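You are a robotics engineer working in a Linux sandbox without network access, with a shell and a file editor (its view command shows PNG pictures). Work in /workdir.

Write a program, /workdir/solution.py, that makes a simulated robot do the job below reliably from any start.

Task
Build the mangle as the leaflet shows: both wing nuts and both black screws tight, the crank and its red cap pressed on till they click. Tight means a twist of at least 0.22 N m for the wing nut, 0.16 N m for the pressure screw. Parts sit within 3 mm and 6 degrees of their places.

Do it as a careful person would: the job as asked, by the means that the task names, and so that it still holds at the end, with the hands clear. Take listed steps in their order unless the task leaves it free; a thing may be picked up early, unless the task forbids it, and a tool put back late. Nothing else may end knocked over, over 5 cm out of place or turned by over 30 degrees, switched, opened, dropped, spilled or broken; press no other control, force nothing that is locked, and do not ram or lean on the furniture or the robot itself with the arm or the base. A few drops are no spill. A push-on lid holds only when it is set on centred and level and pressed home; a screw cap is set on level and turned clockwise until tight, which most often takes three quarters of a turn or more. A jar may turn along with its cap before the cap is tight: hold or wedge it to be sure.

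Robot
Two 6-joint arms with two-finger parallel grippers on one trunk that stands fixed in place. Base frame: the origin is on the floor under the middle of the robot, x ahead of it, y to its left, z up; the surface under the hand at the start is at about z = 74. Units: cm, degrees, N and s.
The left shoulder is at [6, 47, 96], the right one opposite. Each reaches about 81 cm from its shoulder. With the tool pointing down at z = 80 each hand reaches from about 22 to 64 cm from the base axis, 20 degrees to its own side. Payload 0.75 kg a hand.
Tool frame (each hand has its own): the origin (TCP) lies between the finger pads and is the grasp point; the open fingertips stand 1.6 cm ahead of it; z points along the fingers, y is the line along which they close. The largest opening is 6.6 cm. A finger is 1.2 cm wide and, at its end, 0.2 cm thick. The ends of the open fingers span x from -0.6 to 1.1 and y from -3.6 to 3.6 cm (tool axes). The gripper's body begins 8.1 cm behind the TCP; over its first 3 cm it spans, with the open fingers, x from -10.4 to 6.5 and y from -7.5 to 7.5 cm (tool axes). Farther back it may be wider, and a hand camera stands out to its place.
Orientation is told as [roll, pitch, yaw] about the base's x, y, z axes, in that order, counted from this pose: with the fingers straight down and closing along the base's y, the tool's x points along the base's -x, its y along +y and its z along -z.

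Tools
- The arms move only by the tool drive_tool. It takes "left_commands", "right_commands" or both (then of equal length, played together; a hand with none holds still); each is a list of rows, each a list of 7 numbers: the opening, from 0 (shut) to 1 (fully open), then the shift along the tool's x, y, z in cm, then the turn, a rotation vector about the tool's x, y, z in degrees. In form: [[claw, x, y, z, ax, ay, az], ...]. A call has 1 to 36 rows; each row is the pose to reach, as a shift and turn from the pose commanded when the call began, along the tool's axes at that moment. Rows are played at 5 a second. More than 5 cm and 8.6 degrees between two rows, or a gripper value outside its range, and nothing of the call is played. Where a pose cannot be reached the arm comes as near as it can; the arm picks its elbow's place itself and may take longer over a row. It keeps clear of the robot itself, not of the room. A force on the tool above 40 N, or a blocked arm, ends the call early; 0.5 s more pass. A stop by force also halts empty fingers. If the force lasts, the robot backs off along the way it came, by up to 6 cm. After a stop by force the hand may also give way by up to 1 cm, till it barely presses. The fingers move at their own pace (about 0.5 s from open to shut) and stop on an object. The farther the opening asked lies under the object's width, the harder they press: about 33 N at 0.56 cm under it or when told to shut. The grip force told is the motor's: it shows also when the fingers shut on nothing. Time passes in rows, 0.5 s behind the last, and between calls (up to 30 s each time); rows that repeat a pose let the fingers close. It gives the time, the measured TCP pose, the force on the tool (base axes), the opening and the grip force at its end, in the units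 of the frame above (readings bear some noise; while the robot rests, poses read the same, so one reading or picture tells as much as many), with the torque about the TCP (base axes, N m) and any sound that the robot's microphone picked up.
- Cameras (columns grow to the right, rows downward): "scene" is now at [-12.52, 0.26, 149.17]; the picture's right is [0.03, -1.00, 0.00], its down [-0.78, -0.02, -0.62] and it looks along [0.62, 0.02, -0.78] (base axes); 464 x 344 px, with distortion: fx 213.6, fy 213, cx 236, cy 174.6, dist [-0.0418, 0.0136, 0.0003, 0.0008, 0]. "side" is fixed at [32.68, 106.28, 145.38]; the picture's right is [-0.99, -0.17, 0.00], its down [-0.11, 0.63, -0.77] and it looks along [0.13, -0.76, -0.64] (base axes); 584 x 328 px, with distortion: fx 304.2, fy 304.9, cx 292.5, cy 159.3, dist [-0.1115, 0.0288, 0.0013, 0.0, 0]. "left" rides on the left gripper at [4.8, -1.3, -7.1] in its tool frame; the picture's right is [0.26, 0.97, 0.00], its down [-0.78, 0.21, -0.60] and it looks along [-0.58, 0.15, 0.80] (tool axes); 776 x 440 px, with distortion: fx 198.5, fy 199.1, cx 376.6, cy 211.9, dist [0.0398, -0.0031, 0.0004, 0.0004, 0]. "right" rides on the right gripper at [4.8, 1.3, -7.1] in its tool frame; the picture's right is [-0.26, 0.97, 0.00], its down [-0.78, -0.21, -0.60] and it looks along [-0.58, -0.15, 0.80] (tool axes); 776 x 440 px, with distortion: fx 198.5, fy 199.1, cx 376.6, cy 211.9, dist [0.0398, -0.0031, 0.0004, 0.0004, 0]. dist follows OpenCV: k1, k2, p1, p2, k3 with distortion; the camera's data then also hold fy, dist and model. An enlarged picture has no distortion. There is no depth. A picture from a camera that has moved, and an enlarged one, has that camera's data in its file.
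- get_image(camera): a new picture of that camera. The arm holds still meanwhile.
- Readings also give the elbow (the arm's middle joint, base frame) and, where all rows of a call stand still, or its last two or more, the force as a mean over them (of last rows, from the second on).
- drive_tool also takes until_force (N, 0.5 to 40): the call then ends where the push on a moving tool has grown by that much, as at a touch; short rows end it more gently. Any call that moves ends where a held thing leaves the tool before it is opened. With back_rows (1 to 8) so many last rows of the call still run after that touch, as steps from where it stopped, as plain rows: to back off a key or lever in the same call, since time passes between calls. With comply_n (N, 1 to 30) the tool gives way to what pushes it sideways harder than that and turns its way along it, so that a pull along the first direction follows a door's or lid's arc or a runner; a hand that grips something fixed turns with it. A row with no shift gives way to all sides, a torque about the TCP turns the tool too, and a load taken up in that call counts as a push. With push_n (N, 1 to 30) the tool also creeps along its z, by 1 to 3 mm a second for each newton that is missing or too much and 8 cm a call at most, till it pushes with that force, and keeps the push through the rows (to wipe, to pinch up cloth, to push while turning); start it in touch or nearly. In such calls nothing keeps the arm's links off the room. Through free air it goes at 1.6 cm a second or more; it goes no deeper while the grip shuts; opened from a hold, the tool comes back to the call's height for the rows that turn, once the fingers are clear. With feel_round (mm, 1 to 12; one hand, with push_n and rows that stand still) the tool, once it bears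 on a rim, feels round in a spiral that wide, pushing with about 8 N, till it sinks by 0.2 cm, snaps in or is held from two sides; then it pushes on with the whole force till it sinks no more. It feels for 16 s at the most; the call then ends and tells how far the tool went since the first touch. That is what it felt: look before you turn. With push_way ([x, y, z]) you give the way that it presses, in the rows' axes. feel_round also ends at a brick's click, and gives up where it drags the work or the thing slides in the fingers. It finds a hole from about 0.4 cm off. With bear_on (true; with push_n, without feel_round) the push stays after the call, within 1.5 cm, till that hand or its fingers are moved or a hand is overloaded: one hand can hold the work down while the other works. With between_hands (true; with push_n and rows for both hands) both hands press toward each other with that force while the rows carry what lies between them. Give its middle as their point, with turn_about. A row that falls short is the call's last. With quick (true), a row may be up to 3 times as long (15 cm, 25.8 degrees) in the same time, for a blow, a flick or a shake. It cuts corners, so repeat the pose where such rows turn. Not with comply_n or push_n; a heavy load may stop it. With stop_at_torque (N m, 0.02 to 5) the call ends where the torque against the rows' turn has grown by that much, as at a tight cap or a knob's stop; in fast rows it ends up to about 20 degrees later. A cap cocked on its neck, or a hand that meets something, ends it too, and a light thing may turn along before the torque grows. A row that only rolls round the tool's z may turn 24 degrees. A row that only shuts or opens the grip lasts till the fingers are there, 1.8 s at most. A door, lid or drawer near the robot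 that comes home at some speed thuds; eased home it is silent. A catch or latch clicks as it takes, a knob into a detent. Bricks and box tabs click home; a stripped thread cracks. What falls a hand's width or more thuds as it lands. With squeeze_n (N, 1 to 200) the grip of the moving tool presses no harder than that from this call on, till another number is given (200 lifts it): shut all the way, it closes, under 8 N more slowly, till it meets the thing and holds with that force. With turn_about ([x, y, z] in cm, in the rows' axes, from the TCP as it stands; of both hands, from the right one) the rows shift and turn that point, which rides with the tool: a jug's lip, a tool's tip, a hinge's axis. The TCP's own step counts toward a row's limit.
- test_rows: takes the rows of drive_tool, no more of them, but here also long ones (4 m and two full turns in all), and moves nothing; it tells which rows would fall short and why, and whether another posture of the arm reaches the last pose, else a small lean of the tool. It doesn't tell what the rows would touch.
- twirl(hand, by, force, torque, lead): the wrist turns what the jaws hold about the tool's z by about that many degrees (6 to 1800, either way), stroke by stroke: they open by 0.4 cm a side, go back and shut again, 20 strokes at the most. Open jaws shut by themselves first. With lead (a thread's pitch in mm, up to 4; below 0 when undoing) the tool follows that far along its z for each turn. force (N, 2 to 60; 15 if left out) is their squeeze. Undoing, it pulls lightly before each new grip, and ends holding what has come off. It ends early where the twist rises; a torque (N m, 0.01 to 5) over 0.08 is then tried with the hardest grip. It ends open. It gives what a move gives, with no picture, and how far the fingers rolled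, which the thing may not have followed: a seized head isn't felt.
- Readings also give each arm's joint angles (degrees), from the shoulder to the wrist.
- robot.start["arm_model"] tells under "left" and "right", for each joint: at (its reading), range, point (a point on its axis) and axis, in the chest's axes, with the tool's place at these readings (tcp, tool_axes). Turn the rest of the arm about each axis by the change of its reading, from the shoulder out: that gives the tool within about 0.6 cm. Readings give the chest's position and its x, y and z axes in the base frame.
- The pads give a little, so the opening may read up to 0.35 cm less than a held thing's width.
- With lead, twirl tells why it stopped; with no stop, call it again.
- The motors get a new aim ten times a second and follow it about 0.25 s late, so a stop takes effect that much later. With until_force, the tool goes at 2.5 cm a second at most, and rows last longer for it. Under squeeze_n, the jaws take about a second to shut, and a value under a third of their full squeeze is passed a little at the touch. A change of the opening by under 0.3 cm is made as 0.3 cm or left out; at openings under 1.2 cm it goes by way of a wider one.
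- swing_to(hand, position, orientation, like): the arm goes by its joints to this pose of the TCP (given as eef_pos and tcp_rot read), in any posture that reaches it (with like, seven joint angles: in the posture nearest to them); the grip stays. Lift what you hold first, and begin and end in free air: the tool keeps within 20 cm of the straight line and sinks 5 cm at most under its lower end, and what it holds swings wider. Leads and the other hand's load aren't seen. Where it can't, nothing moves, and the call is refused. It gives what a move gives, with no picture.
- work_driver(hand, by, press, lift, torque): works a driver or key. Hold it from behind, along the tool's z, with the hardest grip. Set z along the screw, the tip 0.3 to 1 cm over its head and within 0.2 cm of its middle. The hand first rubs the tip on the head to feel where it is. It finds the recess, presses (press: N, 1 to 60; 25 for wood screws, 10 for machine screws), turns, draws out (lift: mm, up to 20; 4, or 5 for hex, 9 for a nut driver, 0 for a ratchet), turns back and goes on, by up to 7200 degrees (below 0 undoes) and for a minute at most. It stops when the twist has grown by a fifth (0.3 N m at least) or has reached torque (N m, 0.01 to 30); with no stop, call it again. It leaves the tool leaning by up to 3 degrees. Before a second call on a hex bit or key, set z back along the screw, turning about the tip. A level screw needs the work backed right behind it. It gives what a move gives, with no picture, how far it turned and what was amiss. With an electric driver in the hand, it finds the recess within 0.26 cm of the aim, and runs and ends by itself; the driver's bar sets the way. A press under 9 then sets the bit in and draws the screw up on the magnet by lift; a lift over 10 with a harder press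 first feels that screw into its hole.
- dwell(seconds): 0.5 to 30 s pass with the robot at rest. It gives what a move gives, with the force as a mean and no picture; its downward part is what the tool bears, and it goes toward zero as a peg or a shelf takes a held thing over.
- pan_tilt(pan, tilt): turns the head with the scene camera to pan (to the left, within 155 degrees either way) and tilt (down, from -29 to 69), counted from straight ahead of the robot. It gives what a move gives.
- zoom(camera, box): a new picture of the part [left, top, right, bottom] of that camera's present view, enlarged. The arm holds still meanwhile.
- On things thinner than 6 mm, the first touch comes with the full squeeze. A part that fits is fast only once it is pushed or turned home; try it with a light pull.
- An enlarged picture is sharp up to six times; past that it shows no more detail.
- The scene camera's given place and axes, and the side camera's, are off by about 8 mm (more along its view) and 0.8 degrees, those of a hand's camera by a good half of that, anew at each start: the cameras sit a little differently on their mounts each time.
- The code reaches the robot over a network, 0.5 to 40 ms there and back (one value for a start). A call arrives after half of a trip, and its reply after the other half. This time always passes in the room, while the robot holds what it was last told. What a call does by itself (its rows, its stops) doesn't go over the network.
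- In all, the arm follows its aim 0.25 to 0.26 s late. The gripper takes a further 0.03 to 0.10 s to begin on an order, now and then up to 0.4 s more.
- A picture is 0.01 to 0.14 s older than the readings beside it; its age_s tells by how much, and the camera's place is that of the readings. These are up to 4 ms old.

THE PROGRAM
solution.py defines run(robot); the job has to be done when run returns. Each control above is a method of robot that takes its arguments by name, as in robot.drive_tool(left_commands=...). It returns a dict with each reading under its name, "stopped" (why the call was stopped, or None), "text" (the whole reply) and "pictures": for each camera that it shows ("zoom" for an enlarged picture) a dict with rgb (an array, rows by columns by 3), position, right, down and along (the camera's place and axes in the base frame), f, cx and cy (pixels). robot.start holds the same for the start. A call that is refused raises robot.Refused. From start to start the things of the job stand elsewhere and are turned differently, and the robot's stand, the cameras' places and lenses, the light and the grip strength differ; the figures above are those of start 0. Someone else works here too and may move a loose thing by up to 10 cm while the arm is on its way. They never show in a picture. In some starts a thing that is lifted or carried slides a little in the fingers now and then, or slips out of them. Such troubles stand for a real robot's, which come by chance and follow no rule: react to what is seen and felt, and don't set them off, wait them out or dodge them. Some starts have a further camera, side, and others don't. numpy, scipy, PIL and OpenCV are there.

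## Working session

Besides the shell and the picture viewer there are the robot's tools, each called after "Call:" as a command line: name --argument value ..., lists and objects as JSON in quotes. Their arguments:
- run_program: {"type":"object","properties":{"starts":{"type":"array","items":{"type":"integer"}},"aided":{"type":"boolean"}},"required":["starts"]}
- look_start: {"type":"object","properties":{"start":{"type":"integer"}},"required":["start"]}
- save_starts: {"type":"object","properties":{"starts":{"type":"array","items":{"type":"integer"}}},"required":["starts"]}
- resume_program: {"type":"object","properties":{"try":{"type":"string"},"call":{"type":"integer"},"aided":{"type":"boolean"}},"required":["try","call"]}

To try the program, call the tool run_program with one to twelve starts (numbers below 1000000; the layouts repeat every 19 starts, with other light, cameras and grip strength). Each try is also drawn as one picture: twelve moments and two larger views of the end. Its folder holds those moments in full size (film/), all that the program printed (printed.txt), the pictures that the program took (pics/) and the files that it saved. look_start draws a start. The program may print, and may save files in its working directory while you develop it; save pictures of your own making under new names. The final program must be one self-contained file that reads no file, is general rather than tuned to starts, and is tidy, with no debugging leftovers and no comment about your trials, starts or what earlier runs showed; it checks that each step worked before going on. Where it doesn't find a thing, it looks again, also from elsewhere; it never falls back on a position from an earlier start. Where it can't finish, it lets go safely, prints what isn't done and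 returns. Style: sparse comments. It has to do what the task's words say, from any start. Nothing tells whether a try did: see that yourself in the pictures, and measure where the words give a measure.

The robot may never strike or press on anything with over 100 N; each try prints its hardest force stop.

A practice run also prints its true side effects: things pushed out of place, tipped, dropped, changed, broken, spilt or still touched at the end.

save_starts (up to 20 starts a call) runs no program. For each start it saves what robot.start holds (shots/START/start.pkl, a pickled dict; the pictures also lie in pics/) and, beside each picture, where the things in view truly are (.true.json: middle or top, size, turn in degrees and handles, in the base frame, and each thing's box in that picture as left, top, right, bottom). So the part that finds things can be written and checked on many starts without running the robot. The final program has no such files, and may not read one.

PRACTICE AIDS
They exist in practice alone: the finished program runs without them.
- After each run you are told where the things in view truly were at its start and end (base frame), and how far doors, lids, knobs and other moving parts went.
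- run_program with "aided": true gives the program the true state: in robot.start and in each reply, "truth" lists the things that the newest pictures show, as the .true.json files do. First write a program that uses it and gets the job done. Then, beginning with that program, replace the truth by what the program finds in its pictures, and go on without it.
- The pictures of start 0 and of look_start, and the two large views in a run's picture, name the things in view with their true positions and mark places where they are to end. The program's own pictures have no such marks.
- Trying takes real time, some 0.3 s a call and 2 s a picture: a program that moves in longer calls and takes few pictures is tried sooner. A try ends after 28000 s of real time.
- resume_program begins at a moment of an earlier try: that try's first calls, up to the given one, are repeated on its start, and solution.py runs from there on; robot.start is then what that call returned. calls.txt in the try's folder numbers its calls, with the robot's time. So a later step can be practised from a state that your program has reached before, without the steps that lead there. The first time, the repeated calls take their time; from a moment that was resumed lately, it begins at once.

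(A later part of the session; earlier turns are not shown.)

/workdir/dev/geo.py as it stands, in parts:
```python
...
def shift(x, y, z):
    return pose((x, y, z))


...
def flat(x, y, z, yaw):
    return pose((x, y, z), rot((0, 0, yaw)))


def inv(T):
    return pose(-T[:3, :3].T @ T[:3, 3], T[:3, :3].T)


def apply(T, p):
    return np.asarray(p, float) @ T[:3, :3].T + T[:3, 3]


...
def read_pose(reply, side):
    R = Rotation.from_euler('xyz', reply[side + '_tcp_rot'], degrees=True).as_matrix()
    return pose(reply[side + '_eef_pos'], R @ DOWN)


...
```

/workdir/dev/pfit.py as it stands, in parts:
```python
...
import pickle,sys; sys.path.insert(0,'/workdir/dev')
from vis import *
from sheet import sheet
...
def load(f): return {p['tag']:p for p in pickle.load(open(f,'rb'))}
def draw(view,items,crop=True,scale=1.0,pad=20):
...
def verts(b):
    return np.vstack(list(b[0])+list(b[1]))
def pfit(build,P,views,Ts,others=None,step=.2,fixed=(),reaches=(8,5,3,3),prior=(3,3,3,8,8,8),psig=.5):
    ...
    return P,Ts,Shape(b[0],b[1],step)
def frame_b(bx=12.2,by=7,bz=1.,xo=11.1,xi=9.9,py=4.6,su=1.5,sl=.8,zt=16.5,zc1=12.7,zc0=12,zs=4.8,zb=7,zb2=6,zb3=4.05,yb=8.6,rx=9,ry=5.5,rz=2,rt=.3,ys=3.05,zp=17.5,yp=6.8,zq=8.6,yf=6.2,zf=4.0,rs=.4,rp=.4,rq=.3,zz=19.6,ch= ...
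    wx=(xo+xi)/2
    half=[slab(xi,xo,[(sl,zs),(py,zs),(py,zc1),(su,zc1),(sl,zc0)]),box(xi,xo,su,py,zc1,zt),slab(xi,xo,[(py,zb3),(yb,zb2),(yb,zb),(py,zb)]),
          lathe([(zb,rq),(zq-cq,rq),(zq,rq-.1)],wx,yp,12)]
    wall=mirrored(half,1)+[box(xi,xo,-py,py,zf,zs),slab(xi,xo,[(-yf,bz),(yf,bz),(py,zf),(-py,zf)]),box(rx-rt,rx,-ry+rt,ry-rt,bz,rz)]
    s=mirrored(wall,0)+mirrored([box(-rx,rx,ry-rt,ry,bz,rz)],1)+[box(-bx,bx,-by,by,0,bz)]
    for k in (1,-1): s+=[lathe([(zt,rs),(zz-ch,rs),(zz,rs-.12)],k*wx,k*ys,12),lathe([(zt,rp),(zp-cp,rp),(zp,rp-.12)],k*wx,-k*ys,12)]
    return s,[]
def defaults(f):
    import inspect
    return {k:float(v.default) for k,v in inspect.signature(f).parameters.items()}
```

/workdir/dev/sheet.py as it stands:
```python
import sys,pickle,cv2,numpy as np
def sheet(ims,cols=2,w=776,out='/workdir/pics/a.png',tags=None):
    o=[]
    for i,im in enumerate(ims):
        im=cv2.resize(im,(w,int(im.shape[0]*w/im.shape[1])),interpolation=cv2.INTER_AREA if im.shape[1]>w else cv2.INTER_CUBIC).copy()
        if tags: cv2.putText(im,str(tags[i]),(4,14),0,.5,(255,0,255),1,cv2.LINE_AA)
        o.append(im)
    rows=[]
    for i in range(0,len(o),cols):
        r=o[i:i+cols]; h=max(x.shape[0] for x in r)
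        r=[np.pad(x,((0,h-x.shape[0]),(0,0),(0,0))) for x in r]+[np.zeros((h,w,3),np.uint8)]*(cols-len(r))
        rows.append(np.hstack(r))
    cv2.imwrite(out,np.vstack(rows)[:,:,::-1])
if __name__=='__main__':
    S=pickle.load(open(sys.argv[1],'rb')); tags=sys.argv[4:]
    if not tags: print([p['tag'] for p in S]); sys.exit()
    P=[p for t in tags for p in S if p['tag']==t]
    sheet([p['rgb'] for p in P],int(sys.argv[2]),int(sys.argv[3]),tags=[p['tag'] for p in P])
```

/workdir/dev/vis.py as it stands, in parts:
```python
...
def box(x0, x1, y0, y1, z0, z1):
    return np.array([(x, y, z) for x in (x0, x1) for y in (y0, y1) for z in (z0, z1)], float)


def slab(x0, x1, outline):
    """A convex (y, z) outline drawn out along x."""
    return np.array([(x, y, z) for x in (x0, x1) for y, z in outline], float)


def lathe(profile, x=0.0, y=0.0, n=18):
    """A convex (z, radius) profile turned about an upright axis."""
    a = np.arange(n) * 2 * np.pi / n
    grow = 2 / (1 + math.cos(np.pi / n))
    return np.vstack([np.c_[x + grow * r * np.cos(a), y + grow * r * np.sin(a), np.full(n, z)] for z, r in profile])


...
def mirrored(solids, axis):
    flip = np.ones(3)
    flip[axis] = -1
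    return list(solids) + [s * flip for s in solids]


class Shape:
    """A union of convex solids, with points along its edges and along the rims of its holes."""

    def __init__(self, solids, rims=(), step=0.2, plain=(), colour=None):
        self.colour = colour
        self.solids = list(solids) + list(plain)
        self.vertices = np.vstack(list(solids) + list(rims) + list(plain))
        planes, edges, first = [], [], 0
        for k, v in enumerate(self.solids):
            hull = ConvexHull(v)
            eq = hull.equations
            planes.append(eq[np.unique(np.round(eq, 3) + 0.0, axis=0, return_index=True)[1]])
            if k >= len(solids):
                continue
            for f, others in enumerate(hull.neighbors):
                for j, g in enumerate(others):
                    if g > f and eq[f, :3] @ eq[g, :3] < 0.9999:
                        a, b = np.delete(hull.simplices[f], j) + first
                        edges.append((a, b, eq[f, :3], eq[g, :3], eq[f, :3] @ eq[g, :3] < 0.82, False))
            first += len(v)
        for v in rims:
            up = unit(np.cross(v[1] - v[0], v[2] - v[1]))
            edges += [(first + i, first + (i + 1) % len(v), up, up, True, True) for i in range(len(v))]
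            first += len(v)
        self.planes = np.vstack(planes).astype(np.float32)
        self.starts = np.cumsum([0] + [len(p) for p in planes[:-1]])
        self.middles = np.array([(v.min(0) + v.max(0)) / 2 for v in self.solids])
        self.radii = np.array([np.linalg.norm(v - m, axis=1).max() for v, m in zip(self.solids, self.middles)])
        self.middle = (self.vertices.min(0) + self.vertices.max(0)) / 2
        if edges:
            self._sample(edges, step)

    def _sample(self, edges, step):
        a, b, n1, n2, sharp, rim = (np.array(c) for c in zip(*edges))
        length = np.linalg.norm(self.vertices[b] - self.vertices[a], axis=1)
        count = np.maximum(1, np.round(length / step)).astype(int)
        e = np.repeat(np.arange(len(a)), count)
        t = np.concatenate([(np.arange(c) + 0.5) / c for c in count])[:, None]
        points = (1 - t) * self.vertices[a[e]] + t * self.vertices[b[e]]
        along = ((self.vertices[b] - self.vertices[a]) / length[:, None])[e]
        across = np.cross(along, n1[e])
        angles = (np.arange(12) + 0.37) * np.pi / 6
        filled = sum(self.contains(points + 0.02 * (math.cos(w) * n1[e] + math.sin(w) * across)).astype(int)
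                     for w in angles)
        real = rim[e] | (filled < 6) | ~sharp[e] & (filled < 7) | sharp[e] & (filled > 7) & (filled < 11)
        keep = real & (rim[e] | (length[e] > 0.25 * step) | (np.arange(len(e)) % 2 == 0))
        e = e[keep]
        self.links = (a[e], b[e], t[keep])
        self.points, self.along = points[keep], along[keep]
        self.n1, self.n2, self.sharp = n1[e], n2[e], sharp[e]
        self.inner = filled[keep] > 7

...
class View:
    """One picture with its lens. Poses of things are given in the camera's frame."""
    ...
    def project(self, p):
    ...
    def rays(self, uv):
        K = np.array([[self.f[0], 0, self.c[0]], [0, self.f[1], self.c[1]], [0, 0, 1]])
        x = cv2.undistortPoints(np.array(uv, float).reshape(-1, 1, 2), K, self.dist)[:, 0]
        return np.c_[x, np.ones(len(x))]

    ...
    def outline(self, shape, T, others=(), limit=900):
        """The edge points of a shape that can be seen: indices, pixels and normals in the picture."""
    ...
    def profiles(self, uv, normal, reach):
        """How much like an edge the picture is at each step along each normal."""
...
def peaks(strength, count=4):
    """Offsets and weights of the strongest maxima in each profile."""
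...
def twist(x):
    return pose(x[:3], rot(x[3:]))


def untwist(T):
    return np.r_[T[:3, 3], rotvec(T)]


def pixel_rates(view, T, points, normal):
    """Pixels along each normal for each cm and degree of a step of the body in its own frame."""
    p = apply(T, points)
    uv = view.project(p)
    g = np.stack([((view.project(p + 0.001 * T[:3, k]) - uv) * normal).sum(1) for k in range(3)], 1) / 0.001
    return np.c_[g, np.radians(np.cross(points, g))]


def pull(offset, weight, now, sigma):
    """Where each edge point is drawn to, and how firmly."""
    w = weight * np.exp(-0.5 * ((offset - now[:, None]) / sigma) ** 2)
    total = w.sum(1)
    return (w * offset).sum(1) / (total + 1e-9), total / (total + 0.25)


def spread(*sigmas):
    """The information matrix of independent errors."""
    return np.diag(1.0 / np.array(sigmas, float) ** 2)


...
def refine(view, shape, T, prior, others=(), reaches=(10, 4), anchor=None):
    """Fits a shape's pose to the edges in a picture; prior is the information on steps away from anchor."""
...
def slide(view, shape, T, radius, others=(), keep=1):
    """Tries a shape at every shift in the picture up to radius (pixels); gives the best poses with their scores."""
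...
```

View /workdir/pics/a.png

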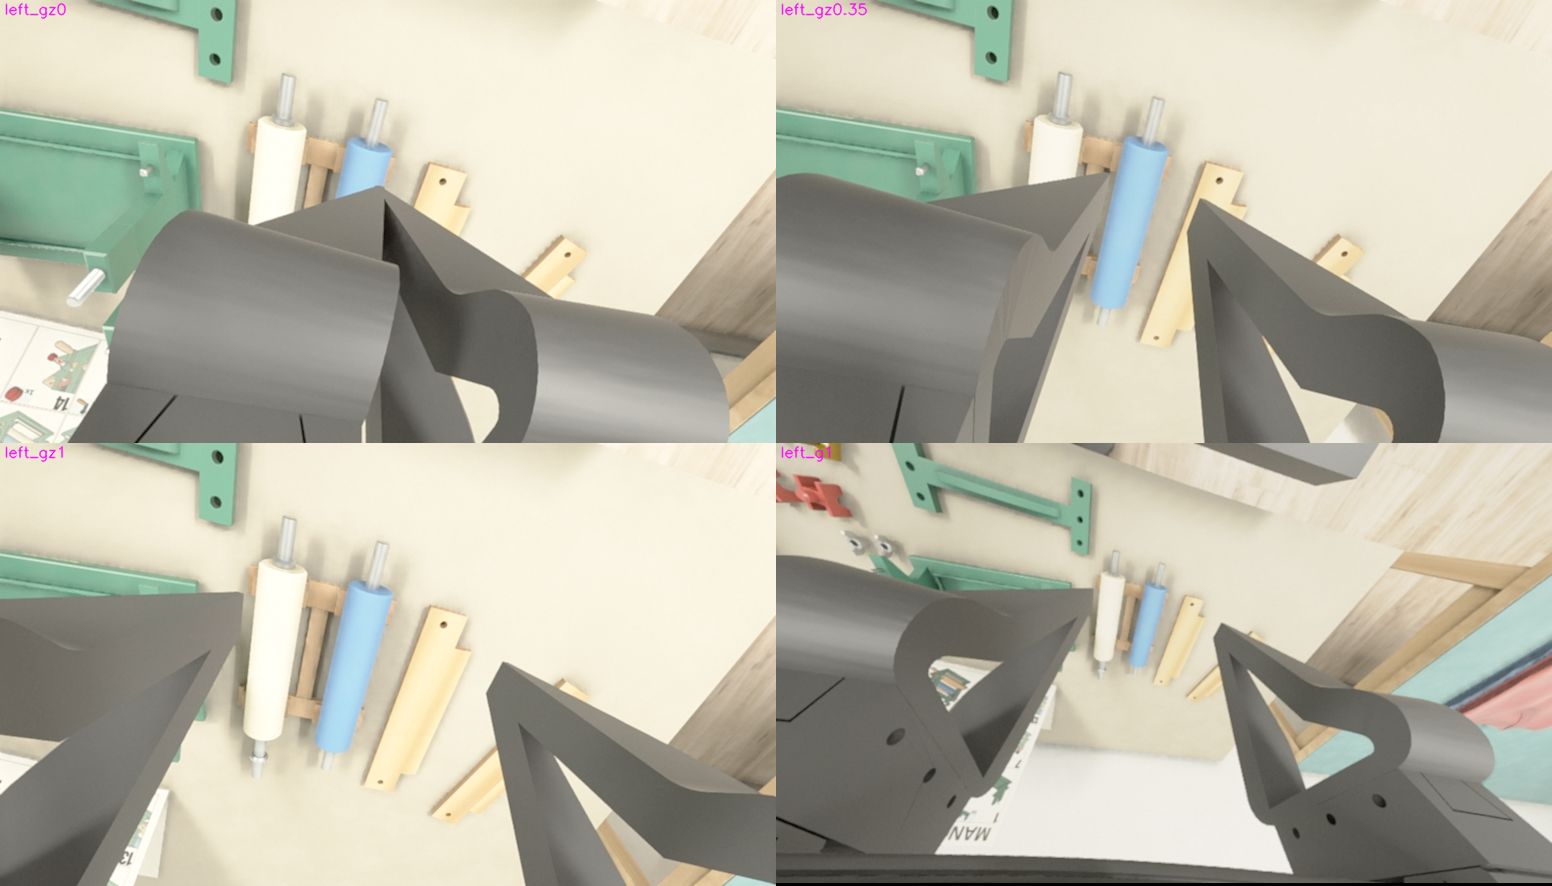

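```bash
cd /workdir; cat > dev/t2.py <<'E'
from pfit import *
S=load('/workdir/runs/007_start3/shots.pkl')
def onplane(k,uv,y):
    v=View(S[k]); M=inv(S[k]['T'])@v.told; d=v.rays(uv)@M[:3,:3].T; return (M[:3,3]+d*((y-M[1,3])/d[:,1])[:,None])[:,[0,2]]
o=np.array([0,443]); 
print('+y',onplane('left_gz1',np.array([(502,663),(486,693),(517,720),(610,760),(525,885),(570,885),(660,773)])-o,3.3).tolist().__repr__()[:0])
for nm,pts in (('A B C',[(502,663),(486,693),(517,720)]),('edge+x',[(560,712),(630,765),(660,772),(775,792)]),('edge-x',[(505,790),(527,885)]),('cut',[(563,885),(600,790),(700,868)])):
    print('+y',nm,onplane('left_gz1',np.array(pts)-o,3.305).round(2).tolist())
for nm,pts in (('A B C',[(242,593),(242,622),(210,652)]),('edge+x',[(160,620),(80,648),(30,632)]),('edge-x',[(160,757),(80,885)]),('cut',[(50,885),(80,740)])):
    print('-y',nm,onplane('left_gz1',np.array(pts)-o,-3.305).round(2).tolist())
o=np.array([776,443])
print('+y',onplane('left_g1',np.array([(1222,624),(1214,638),(1252,800),(1280,825),(1268,808),(1374,750),(1360,730),(1315,690),(1385,697),(1410,740),(1395,765),(1278,826),(1290,875)])-o,3.305).round(2).tolist())
print('-y',onplane('left_g1',np.array([(1093,589),(1093,604),(990,790),(980,783),(928,675),(945,657),(1000,611),(940,603),(895,650),(900,680)])-o,-3.305).round(2).tolist())
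E
cd dev; python3 t2.py
```

```text
+y 
+y A B C [[1.19, 2.11], [0.26, 2.12], [0.77, 0.2]]
+y edge+x [[1.76, -0.88], [2.2, -2.82], [2.47, -3.24], [3.21, -4.3]]
+y edge-x [[-0.43, -0.81], [-0.8, -2.87]]
+y cut [[0.04, -3.38], [1.57, -2.71], [2.1, -4.42]]
-y A B C [[1.11, 2.55], [0.23, 2.87], [0.78, 0.08]]
-y edge+x [[2.4, -2.22], [2.84, -3.91], [3.23, -4.43]]
-y edge-x [[0.2, -2.39], [0.24, -4.57]]
-y cut [[0.83, -4.93], [1.98, -4.13]]
+y [[1.23, 1.92], [0.34, 1.97], [-1.06, -4.83], [-0.36, -5.54], [-0.54, -5.16], [2.57, -5.18], [2.64, -4.84], [2.52, -3.73], [3.34, -4.63], [3.08, -5.28], [2.65, -5.46], [-0.44, -5.54], [-0.68, -6.3]]
-y [[1.05, 2.63], [0.12, 2.95], [-0.39, -5.41], [0.21, -5.51], [2.87, -5.45], [2.94, -5.21], [3.04, -4.16], [3.54, -5.03], [3.31, -5.58], [3.02, -5.67]]
```

```bash
cd /workdir; cat > dev/t3.py <<'E'
from pfit import *
def finger_b(xa=1.15,xb=.22,zt=2.0,xa1=2.3,xb1=-.9,g=0.,t0=.2,t1=2.,xc=.77,zc=.1,xc1=1.8,xc2=-.3,g0=0.,xo1=2.3):
    z1=-3.; 
    w=np.array([(xa,g0,zt),(xb,g0,zt),(xa1,g,z1),(xb1,g,z1),(xa,t0,zt),(xb,t0,zt),(xo1,t1,z1),(xb1,t1,z1)])
    gc=g0+(g-g0)*(zt-zc)/(zt-z1)
    return w,np.array([(xc,gc,zc),(xc2,g,z1),(xc1,g,z1)])
def hand_b(opening):
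    def b(**P):
        w,c=finger_b(**P); o=np.array([0,opening/2,0]); m=np.array([1,-1,1])
        return [w+o,(w+o)*m],[(c+o)[::-1],((c+o)*m)]
    return b
def mk(b):
    sh=Shape(b[0],b[1],.15); k=(sh.points[:,2]>-2.6)&(sh.sharp)
    sh.links=tuple(a[k] for a in sh.links)
    for n in ('points','along','n1','n2','sharp','inner'): setattr(sh,n,getattr(sh,n)[k])
    return sh
S=load('/workdir/runs/007_start3/shots.pkl')
groups=[]
for side in ('left','right'):
    ks=[f'{side}_gz{g}' for g in (.35,.6,1)]+[f'{side}_g1']
    groups.append([(View(S[k]),S[k]['open'],inv(View(S[k]).told)@S[k]['T']) for k in ks])
for i in range(19):
    s=pickle.load(open(f'/workdir/shots/{i}/start.pkl','rb'))
    for side in ('left','right'):
        v=View(s['pictures'][side]); groups.append([(v,s[side+'_opening'],inv(v.told)@read_pose(s,side))])
P=defaults(finger_b); keys=list(P); K=len(keys)
T0=[g[0][2] for g in groups]; Ts=[]
for g in groups:
    v,o,T=g[-1]; sh=mk(hand_b(o)(**P)); best=None
    for sc,T1 in slide(v,sh,T,22,keep=2):
        f=refine(v,sh,T1,spread(.5,.5,.5,.5,.5,.5),reaches=(14,8,4),anchor=T)
        if best is None or f.score>best.score: best=f
    Ts.append(best.T)
for reach in (14,10,8,6,4,3,3):
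    x=np.zeros(K); data=[]
    for g,T in zip(groups,Ts):
        dd=[]
        for v,o,_ in g:
            B=hand_b(o); b=B(**P); sh=mk(b); V0=verts(b); dV=np.array([(verts(B(**{**P,k:P[k]+.01}))-V0)/.01 for k in keys]); a,bb,t=sh.links
            i,uv,n,rim=v.outline(sh,T); dd.append((v,sh.points[i],((1-t)*dV[:,a]+t*dV[:,bb])[:,i],uv,n,*peaks(v.profiles(uv,n,reach+2))))
        data.append(dd)
    for sigma in np.geomspace(reach/2,max(.8,reach/5),5):
        N=K+6*len(groups); H=np.zeros((N,N)); gg=np.zeros(N); H[:K,:K]+=np.eye(K)*4; sc=[]
        for m,dd in enumerate(data):
            idx=np.r_[np.arange(K),K+6*m+np.arange(6)]
            for v,p0,dP,uv,n,off,wt in dd:
                pts=p0+np.tensordot(x,dP,1); now=((v.project(apply(Ts[m],pts))-uv)*n).sum(1); tg,firm=pull(off,wt,now,sigma)
                Jp=pixel_rates(v,Ts[m],pts,n); J=np.c_[(dP*Jp[None,:,:3]).sum(2).T,Jp]
                H[np.ix_(idx,idx)]+=J.T@(J*firm[:,None]); gg[idx]+=J.T@(firm*(tg-now))
            sc.append(firm.mean())
            pr=spread(.3,.3,.3,.4,.4,.4); H[np.ix_(idx[K:],idx[K:])]+=pr; gg[idx[K:]]-=pr@untwist(inv(T0[m])@Ts[m])
        d=np.linalg.solve(H,gg); x+=d[:K]
        for m in range(len(groups)): Ts[m]=Ts[m]@twist(d[K+6*m:][:6])
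    for k,dx in zip(keys,x): P[k]+=dx
print({k:round(float(v),3) for k,v in P.items()},np.array(sc))
E=np.array([untwist(inv(T0[m]@inv(np.eye(4)))@Ts[m]) for m in range(len(groups))]); print(E[2::2].mean(0),E[3::2].mean(0),E.std(0),E[:2],E[8:10])
M=np.array([inv(T)[:3,3] for T in Ts]); M0=np.array([inv(T)[:3,3] for T in T0]); print(M[2::2].mean(0),M[2::2].std(0),M0[2::2].mean(0),M0[2::2].std(0))
sheet([(255*(draw(v,[(mk(hand_b(o)(**P)),Ts[m],())],crop=False)/255.)**.6).astype(np.uint8) for m in (0,1) for v,o,_ in groups[m][0:3:2]])
E
cd dev; python3 t3.py
```

```text
{'xa': 0.874, 'xb': -0.146, 'zt': 1.604, 'xa1': 1.746, 'xb1': -1.744, 'g': 0.427, 't0': 0.065, 't1': 2.129, 'xc': 0.619, 'zc': 0.81, 'xc1': 5.088, 'xc2': -3.012, 'g0': 0.003, 'xo1': 1.773} [0.66 0.72 0.73 0.68 0.71 0.62 0.73 0.69 0.73 0.7  0.73 0.63 0.7  0.7  0.69 0.66 0.69 0.74 0.64 0.67 0.73 0.68 0.75 0.68 0.72 0.72 0.71 0.71 0.72 0.67 0.71 0.73 0.66 0.71 0.74 0.68 0.7  0.72 0.7
 0.67]
[ 0.07 -0.06 -0.07 -0.22  0.03  0.16] [-0.08  0.05  0.01  0.09 -0.08 -0.07] [0.33 0.37 0.52 0.27 0.26 0.27] [[ 0.31  0.1   0.73 -0.52 -0.22  0.19]
 [-0.14 -0.55  0.44  0.04 -0.29  0.25]] [[ 0.32  0.11  0.73 -0.06  0.03  0.35]
 [-0.12 -0.55  0.42 -0.05 -0.    0.17]]
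[ 4.76 -1.21 -7.09] [0.34 0.34 0.54] [ 4.83 -1.28 -7.15] [0.08 0.05 0.02]
```

View /workdir/pics/a.png

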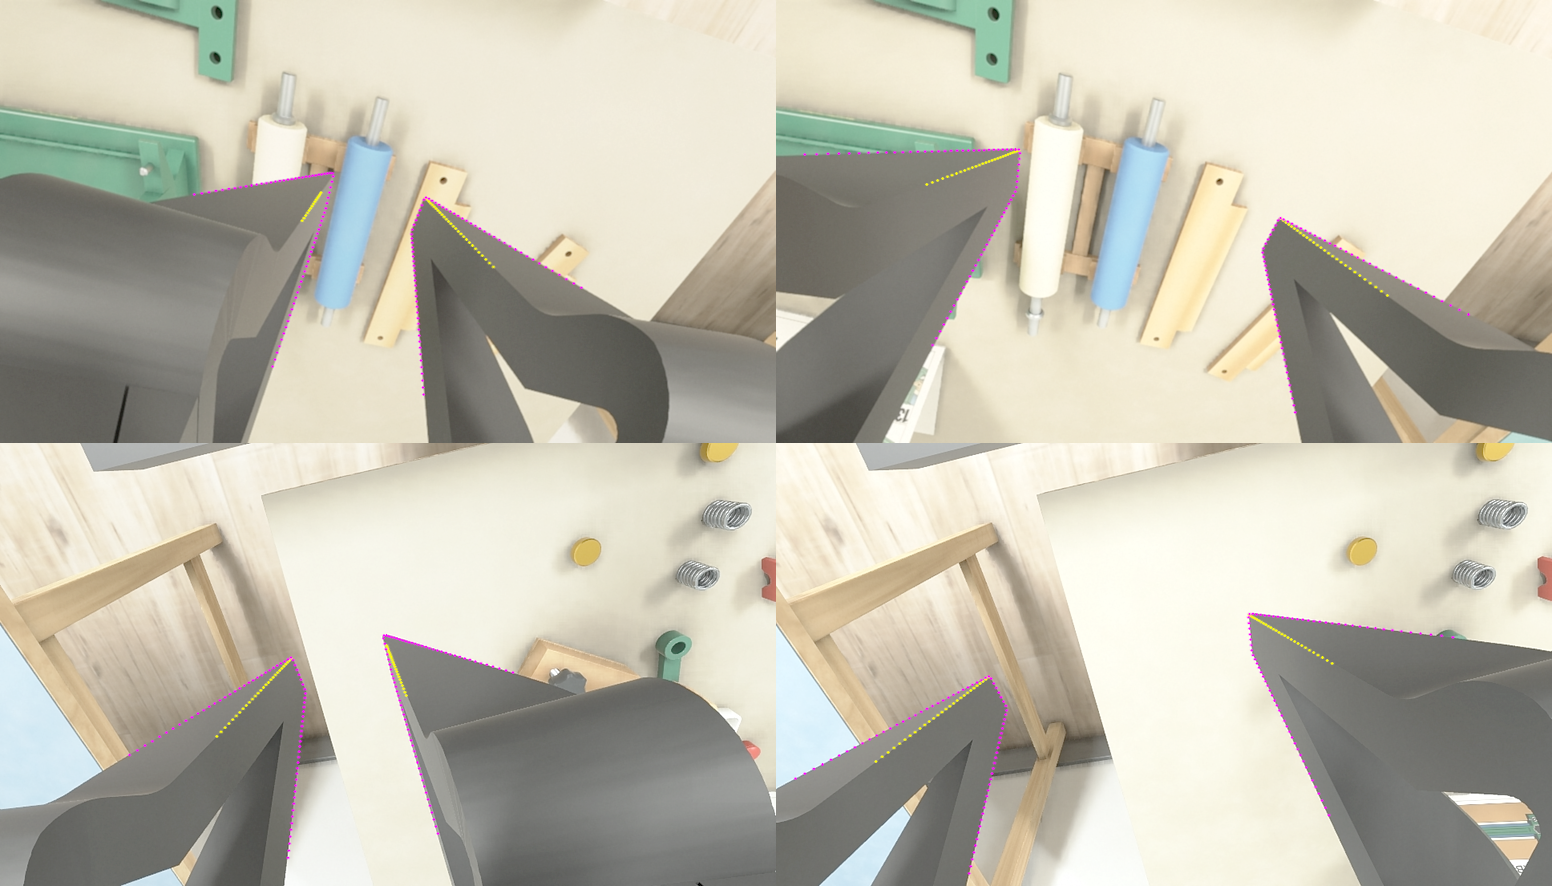

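```bash
cd /workdir
cat > dev/shapes.py <<'E'
from vis import *

# ---------------------------------------------------------------- the hand and the parts (cm)

TIP = 1.6
PAD_X = 0.3


def finger_shapes():
    wedge = np.array([(0.874, 0, TIP), (-0.146, 0, TIP), (1.746, 0.427, -3), (-1.744, 0.427, -3),
                      (0.874, 0.065, TIP), (-0.146, 0.065, TIP), (1.773, 2.129, -3), (-1.744, 2.129, -3)])
    root = np.array([(x, y, z) for x, z in ((1.75, -3), (-1.75, -3), (2.2, -4.5), (2.2, -9), (-2.2, -9), (-2.2, -4.5))
                     for y in (0.43, 2.13 if z == -3 else 2.9)])
    hump = np.array([(2.2 + 1.0 * math.cos(a), y, -5.1 + 1.0 * math.sin(a)) for a in np.arange(10) * np.pi / 5
                     for y in (0.55, 2.9)])
    return [[s * (1, k, 1) for s in (wedge, root, hump)] for k in (1, -1)]


FINGERS = [Shape([], plain=s) for s in finger_shapes()]


def fingers(T, opening):
    return [(f, T @ shift(0, k * opening / 2, 0)) for f, k in zip(FINGERS, (1, -1))]


def find_mount(view, told, opening):
    """The tool's true pose in the hand camera's frame, from the outline of the fingertips."""
    solids = [s[0] + (0, k * opening / 2, 0) for s, k in zip(finger_shapes(), (1, -1))]
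    tips = Shape(solids, step=0.12, only=lambda p: p[:, 2] > -2.6)
    prior = spread(0.4, 0.4, 0.5, 0.3, 0.3, 0.3)
    fits = [refine(view, tips, T, prior, reaches=(20, 10, 5, 3), anchor=told)
            for _, T in slide(view, tips, told, 0.11 * view.f[0], keep=3)]
    return max(fits, key=lambda f: f.score)
E
python3 - <<'E'
s=open('/workdir/dev/vis.py').read()
s=s.replace("plain=(), colour=None):\n        self.colour = colour\n","plain=(), only=None):\n")
s=s.replace("self._sample(edges, step)","self._sample(edges, step, only)").replace("def _sample(self, edges, step):","def _sample(self, edges, step, only):")
s=s.replace("        e = e[keep]\n","        if only is not None:\n            keep &= only(points)\n        e = e[keep]\n")
open('/workdir/dev/vis.py','w').write(s)
s=open('/workdir/dev/pfit.py').read()
s=s.replace('from vis import *','from shapes import *')
s=s[:s.index('def frame_b')]+'''def frame_b(bx=12.2,by=7,bz=1.2,xo=11.1,xi=9.9,py=4.6,su=1.5,sl=.8,zt=16.5,zc1=12.7,zc0=12,zs=4.5,zb=7,zb2=6.3,yb=8.6,rx=9,ry=5.5,rz=1.8,rt=.3,ys=3.1,zp=17.5,yp=6.8,zq=8.6,yf=6.5,rs=.38,rp=.36,rq=.3,zz=19.6,ch=.2,cp=.15,cq=.15,ct=.15,cb=.15):
    wx=(xo+xi)/2
    half=[slab(xi,xo,[(sl,zs),(py,zs),(py,zc1),(su,zc1),(sl,zc0)]),np.vstack([box(xi,xo,su,py,zc1,zt-ct),box(xi+ct,xo-ct,su+ct,py-ct,zt-ct,zt)[1::2]]),slab(xi,xo,[(py,zs),(yb,zb2),(yb,zb),(py,zb)]),
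          lathe([(zb,rq),(zq-cq,rq),(zq,rq-.14)],wx,yp,12)]
    wall=mirrored(half,1)+[slab(xi,xo,[(-yf,bz),(yf,bz),(py,zs),(-py,zs)]),box(rx-rt,rx,-ry+rt,ry-rt,bz,rz)]
    s=mirrored(wall,0)+mirrored([box(-rx,rx,ry-rt,ry,bz,rz)],1)+[np.vstack([box(-bx,bx,-by,by,cb,bz-cb),box(cb-bx,bx-cb,cb-by,by-cb,0,bz)])]
    for k in (1,-1): s+=[lathe([(zt,rs),(zz-ch,rs),(zz,rs-.16)],k*wx,k*ys,12),lathe([(zt,rp),(zp-cp,rp),(zp,rp-.14)],k*wx,-k*ys,12)]
    return s,[]
'''+s[s.index('def defaults'):]+'''def mounts(S):
    out={}
    for side in ('left','right'):
        p=[p for p in S.values() if p['cam']==side and 'dist' in p and p['open']>6][0]; v=View(p)
        out[side]=find_mount(v,inv(v.told)@p['T'],p['open']).T
    return out
def occl(p,M): return fingers(M[p['cam']],p['open']) if p['cam'] in M else []
def locate(v,sh,T0,o=(),rad=.12,sig=(2,2,2,4,4,4),reaches=(24,12,6)):
    return max([refine(v,sh,T,spread(*sig),o,reaches=reaches) for sc,T in slide(v,sh,T0,v.f[0]*rad,o,keep=4)],key=lambda f:f.score)
'''
open('/workdir/dev/pfit.py','w').write(s)
E
cat > dev/t4.py <<'E'
from pfit import *
S=load('/workdir/runs/008_start3/shots.pkl'); F=flat(47.1,16.1,74,-86); M=mounts(S)
b=frame_b(); sh=Shape(b[0],b[1],.25)
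ks=['f_sc','f_sd','fl0','fl1','fl2','fl3','fl4','fr0','fr1']; ks=[k for k in ks if k in S]
V=[View(S[k]) for k in ks]; O=[occl(S[k],M) for k in ks]
fs=[locate(v,sh,inv(v.told)@F,o,.12 if o else .03,reaches=(40,24,12,6) if o else (16,8,4)) for v,o in zip(V,O)]; print([round(f.score,2) for f in fs])
P,Ts,sh2=pfit(frame_b,defaults(frame_b),V,[f.T for f in fs],O,step=.15,fixed=('yb','zz'),reaches=(20,14,10,6,4,3))
pickle.dump(P,open('frameP.pkl','wb'))
sheet([draw(V[i],[(sh2,Ts[i],O[i])],crop=False) for i in (0,1,5,8)],2,700)
E
cd dev; python3 t4.py
```

```text
[0.53, 0.54, 0.59, 0.46, 0.34, 0.38, 0.49, 0.64, 0.48]
bx=12.22, by=7.50, bz=1.06, xo=11.21, xi=9.83, py=4.59, su=1.51, sl=0.82, zt=16.10, zc1=12.11, zc0=11.35, zs=4.12, zb=6.71, zb2=6.18, rx=8.96, ry=5.22, rz=1.49, rt=-0.00, ys=3.10, zp=17.25, yp=6.80, zq=8.24, yf=6.37, rs=0.37, rp=0.37, rq=0.30, ch=0.61?, cp=0.21?, cq=0.13, ct=-0.01, cb=0.08  firm [0.67 0.63 0.64 0.6  0.5  0.59 0.6  0.67 0.64]
```

View /workdir/pics/a.png

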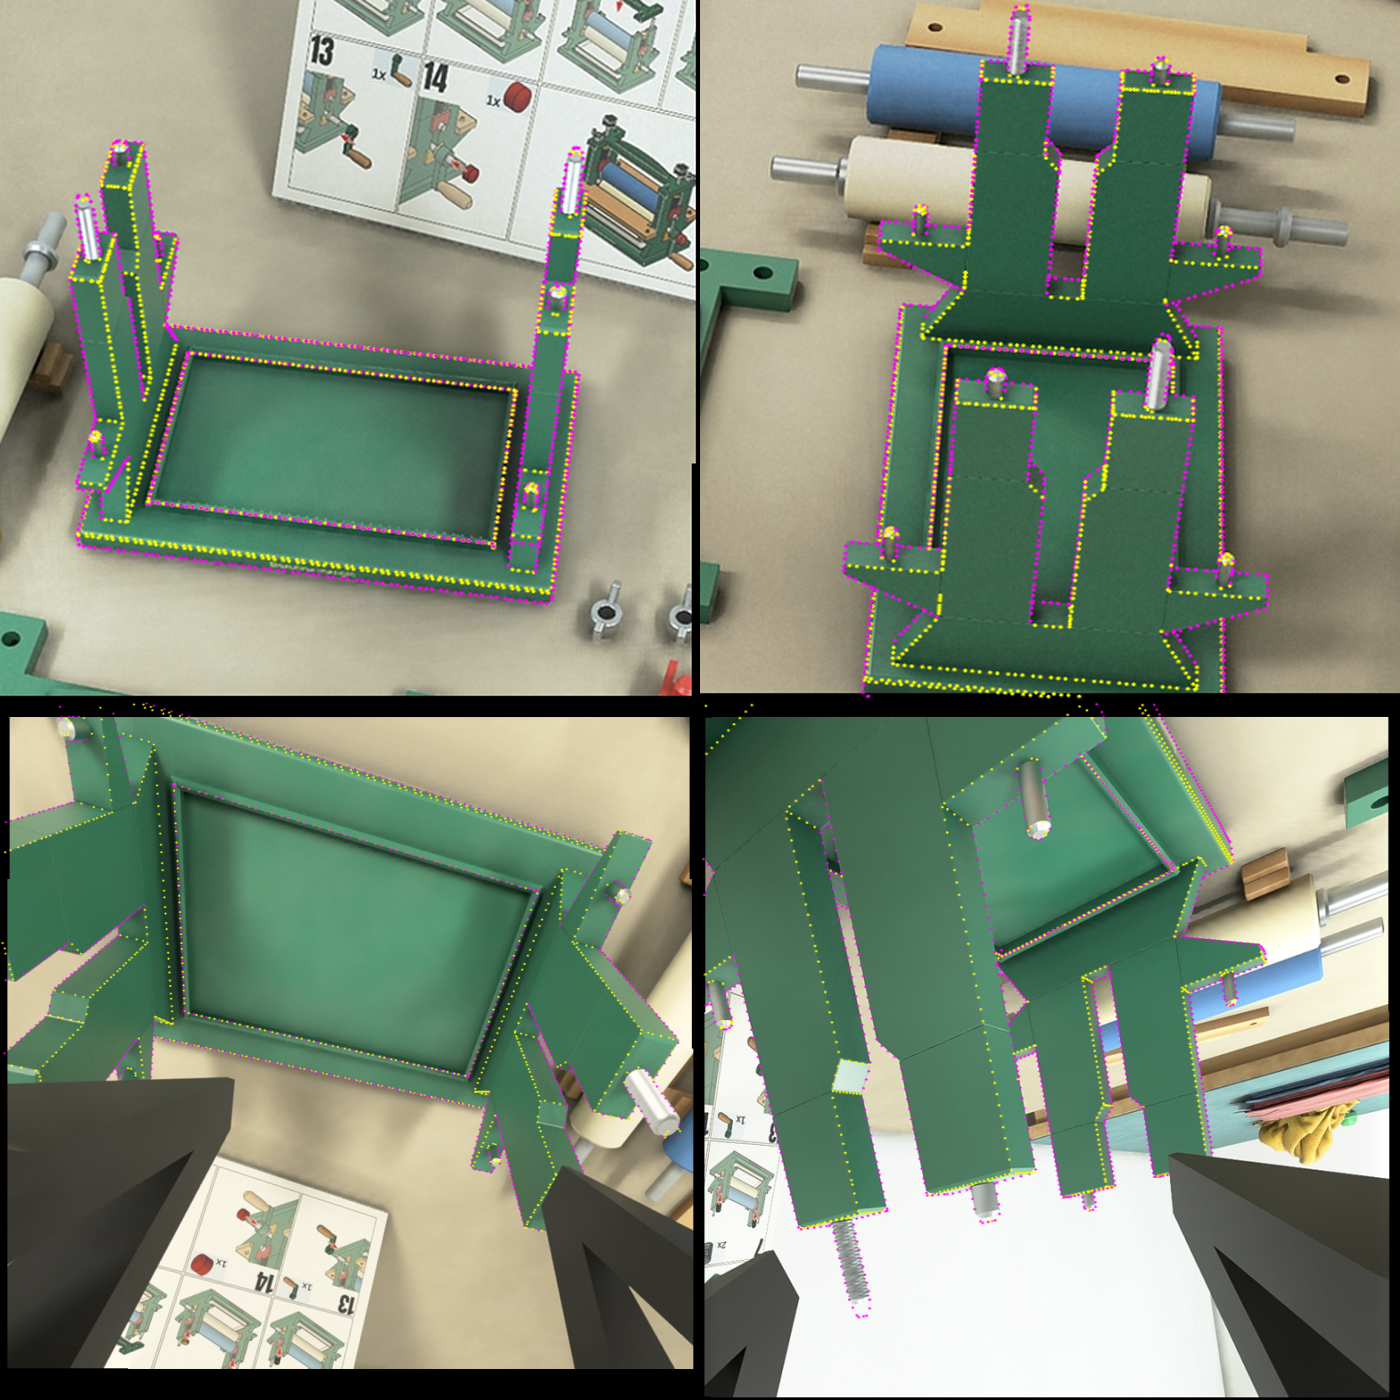

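```bash
cd /workdir; cat > dev/t2.py <<'E'
from pfit import *
S=load('/workdir/runs/007_start3/shots.pkl'); M=mounts(S)
def onplane(k,uv,y):
    v=View(S[k]); Mi=inv(M['left']); d=v.rays(uv)@Mi[:3,:3].T; return (Mi[:3,3]+d*((y-Mi[1,3])/d[:,1])[:,None])[:,[0,2]].round(2).tolist()
print(onplane('left_gz0.35',np.array([(1325,315),(1370,313),(1410,328),(1440,370),(1445,410),(1435,442)])-(776,0),1.16+.6))
print(onplane('left_g1',np.array([(1315,690),(1350,688),(1385,697),(1410,740),(1395,765),(1278,826),(1252,800),(1290,875)])-(776,443),3.3+.6))
print(onplane('left_g1',np.array([(1000,611),(940,603),(905,630),(895,650),(900,680),(990,790)])-(776,443),-3.3-.6))
for y in (2.3,2.6,2.9): print(y,onplane('left_gz0',np.array([(690,335),(728,400)]),y),onplane('left_gz0',np.array([(185,211),(140,260),(110,345)]),-y))
S=load('/workdir/runs/008_start3/shots.pkl'); F=flat(47.1,16.1,74,-86); M=mounts(S)
P=dict(defaults(frame_b),bx=12.2,by=7.5,bz=1.4,xo=11.2,xi=9.8,zt=16.5,zc1=12.5,zc0=11.7,zs=4.5,zb=7.1,zb2=6.5,rz=1.9,zp=17.6,zq=8.6,rx=9,ry=5.5,ch=.16,cb=.15,ct=.12)
b=frame_b(**P); sh=Shape(b[0],b[1],.25)
ks=['f_sc','f_sd','fl0','fl1','fl2','fl3','fl4','fr0','fr1']
V=[View(S[k]) for k in ks]; O=[occl(S[k],M) for k in ks]
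fs=[locate(v,sh,inv(v.told)@F,o,.12 if o else .03,reaches=(40,24,12,6) if o else (16,8,4)) for v,o in zip(V,O)]; print([round(f.score,2) for f in fs])
P,Ts,sh2=pfit(frame_b,P,V,[f.T for f in fs],O,step=.15,fixed=('yb','zz','rt','ch','cp','cq','cb','ct'),reaches=(8,6,4,3))
sheet([S[k]['rgb'] for k in ('pl0','pl3','pl5','pr0')],2,700)
E
cd dev; python3 t2.py
```

```text
[[1.93, -3.85], [2.47, -4.42], [2.72, -4.92], [2.7, -5.43], [2.52, -5.71], [2.28, -5.85]]
[[1.84, -3.91], [2.46, -4.41], [2.77, -4.94], [2.48, -5.68], [1.99, -5.89], [-1.52, -5.99], [-2.23, -5.18], [-1.79, -6.85]]
[[2.15, -4.06], [2.78, -5.16], [2.66, -5.68], [2.49, -5.86], [2.12, -5.97], [-2.27, -5.61]]
2.3 [[2.81, -4.96], [2.67, -5.61]] [[3.02, -5.21], [3.08, -5.91], [2.79, -6.3]]
2.6 [[2.66, -4.73], [2.52, -5.43]] [[2.48, -4.31], [2.55, -5.26], [2.17, -5.78]]
2.9 [[2.52, -4.5], [2.36, -5.26]] [[1.94, -3.42], [2.03, -4.61], [1.55, -5.26]]
[0.65, 0.68, 0.65, 0.61, 0.56, 0.6, 0.64, 0.73, 0.64]
bx=12.20, by=7.50, bz=1.21, xo=11.20, xi=9.82, py=4.59, su=1.50, sl=0.82, zt=16.24, zc1=12.24, zc0=11.46, zs=4.23, zb=6.82, zb2=6.27, rx=8.92, ry=5.49, rz=1.77, ys=3.10, zp=17.26, yp=6.81, zq=8.36, yf=6.35, rs=0.37, rp=0.37, rq=0.30  firm [0.64 0.62 0.64 0.6  0.65 0.58 0.58 0.67 0.63]
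```

View /workdir/pics/a.png

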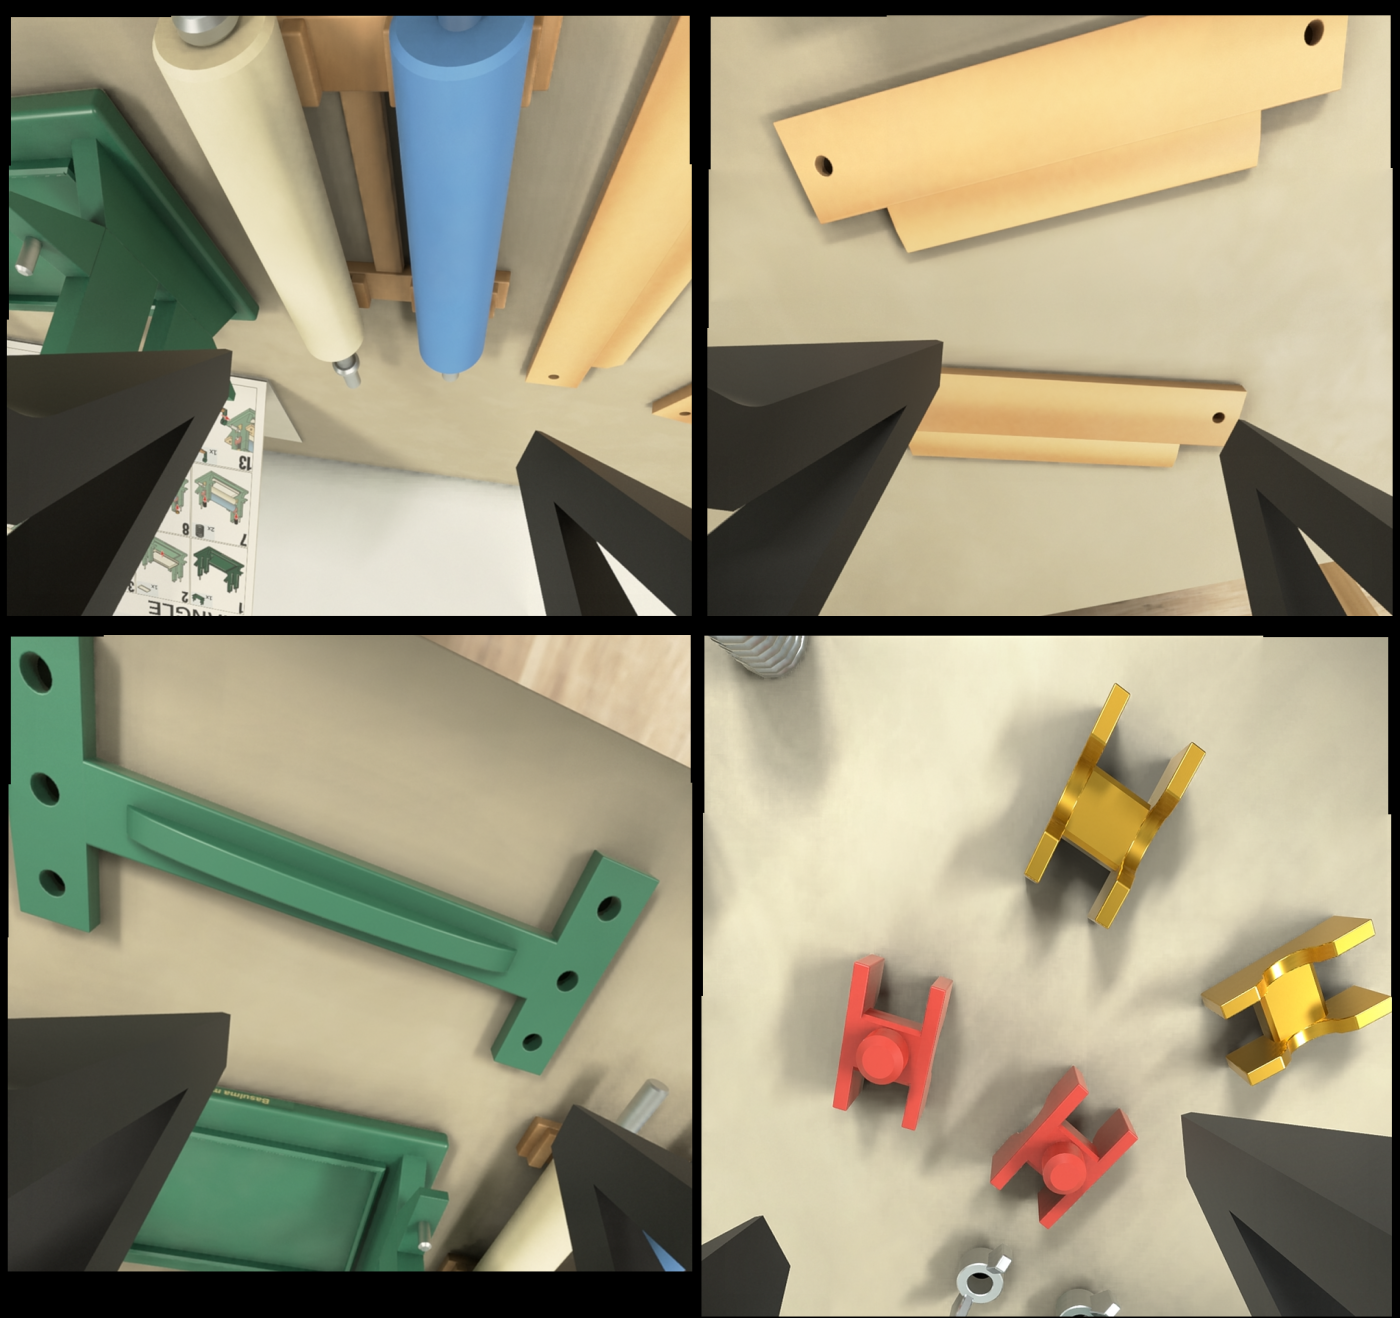

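```bash
cd /workdir
python3 - <<'E'
s=open('/workdir/dev/shapes.py').read()
a=s.index('    root = '); b=s.index('    return [[s *')
s=s[:a]+'''    root = np.array([(x, y, z) for x, z in ((1.75, -3), (-1.75, -3), (1.9, -4), (1.9, -9), (-1.9, -9), (-2.3, -5.3))
                     for y in (0.5, 2.13 if z == -3 else 2.6)])
    hump = np.array([(1.92 + 0.9 * math.cos(a), y, -5.15 + 0.9 * math.sin(a)) for a in np.arange(10) * np.pi / 5
                     for y in (0.6, 2.6)])
'''+s[b:]
open('/workdir/dev/shapes.py','w').write(s)
E
python3 dev/sheet.py runs/008_start3/shots.pkl 3 520 pr1 pr2 pr3 pr4 pr6 pr7
```

```text
(no output)
```

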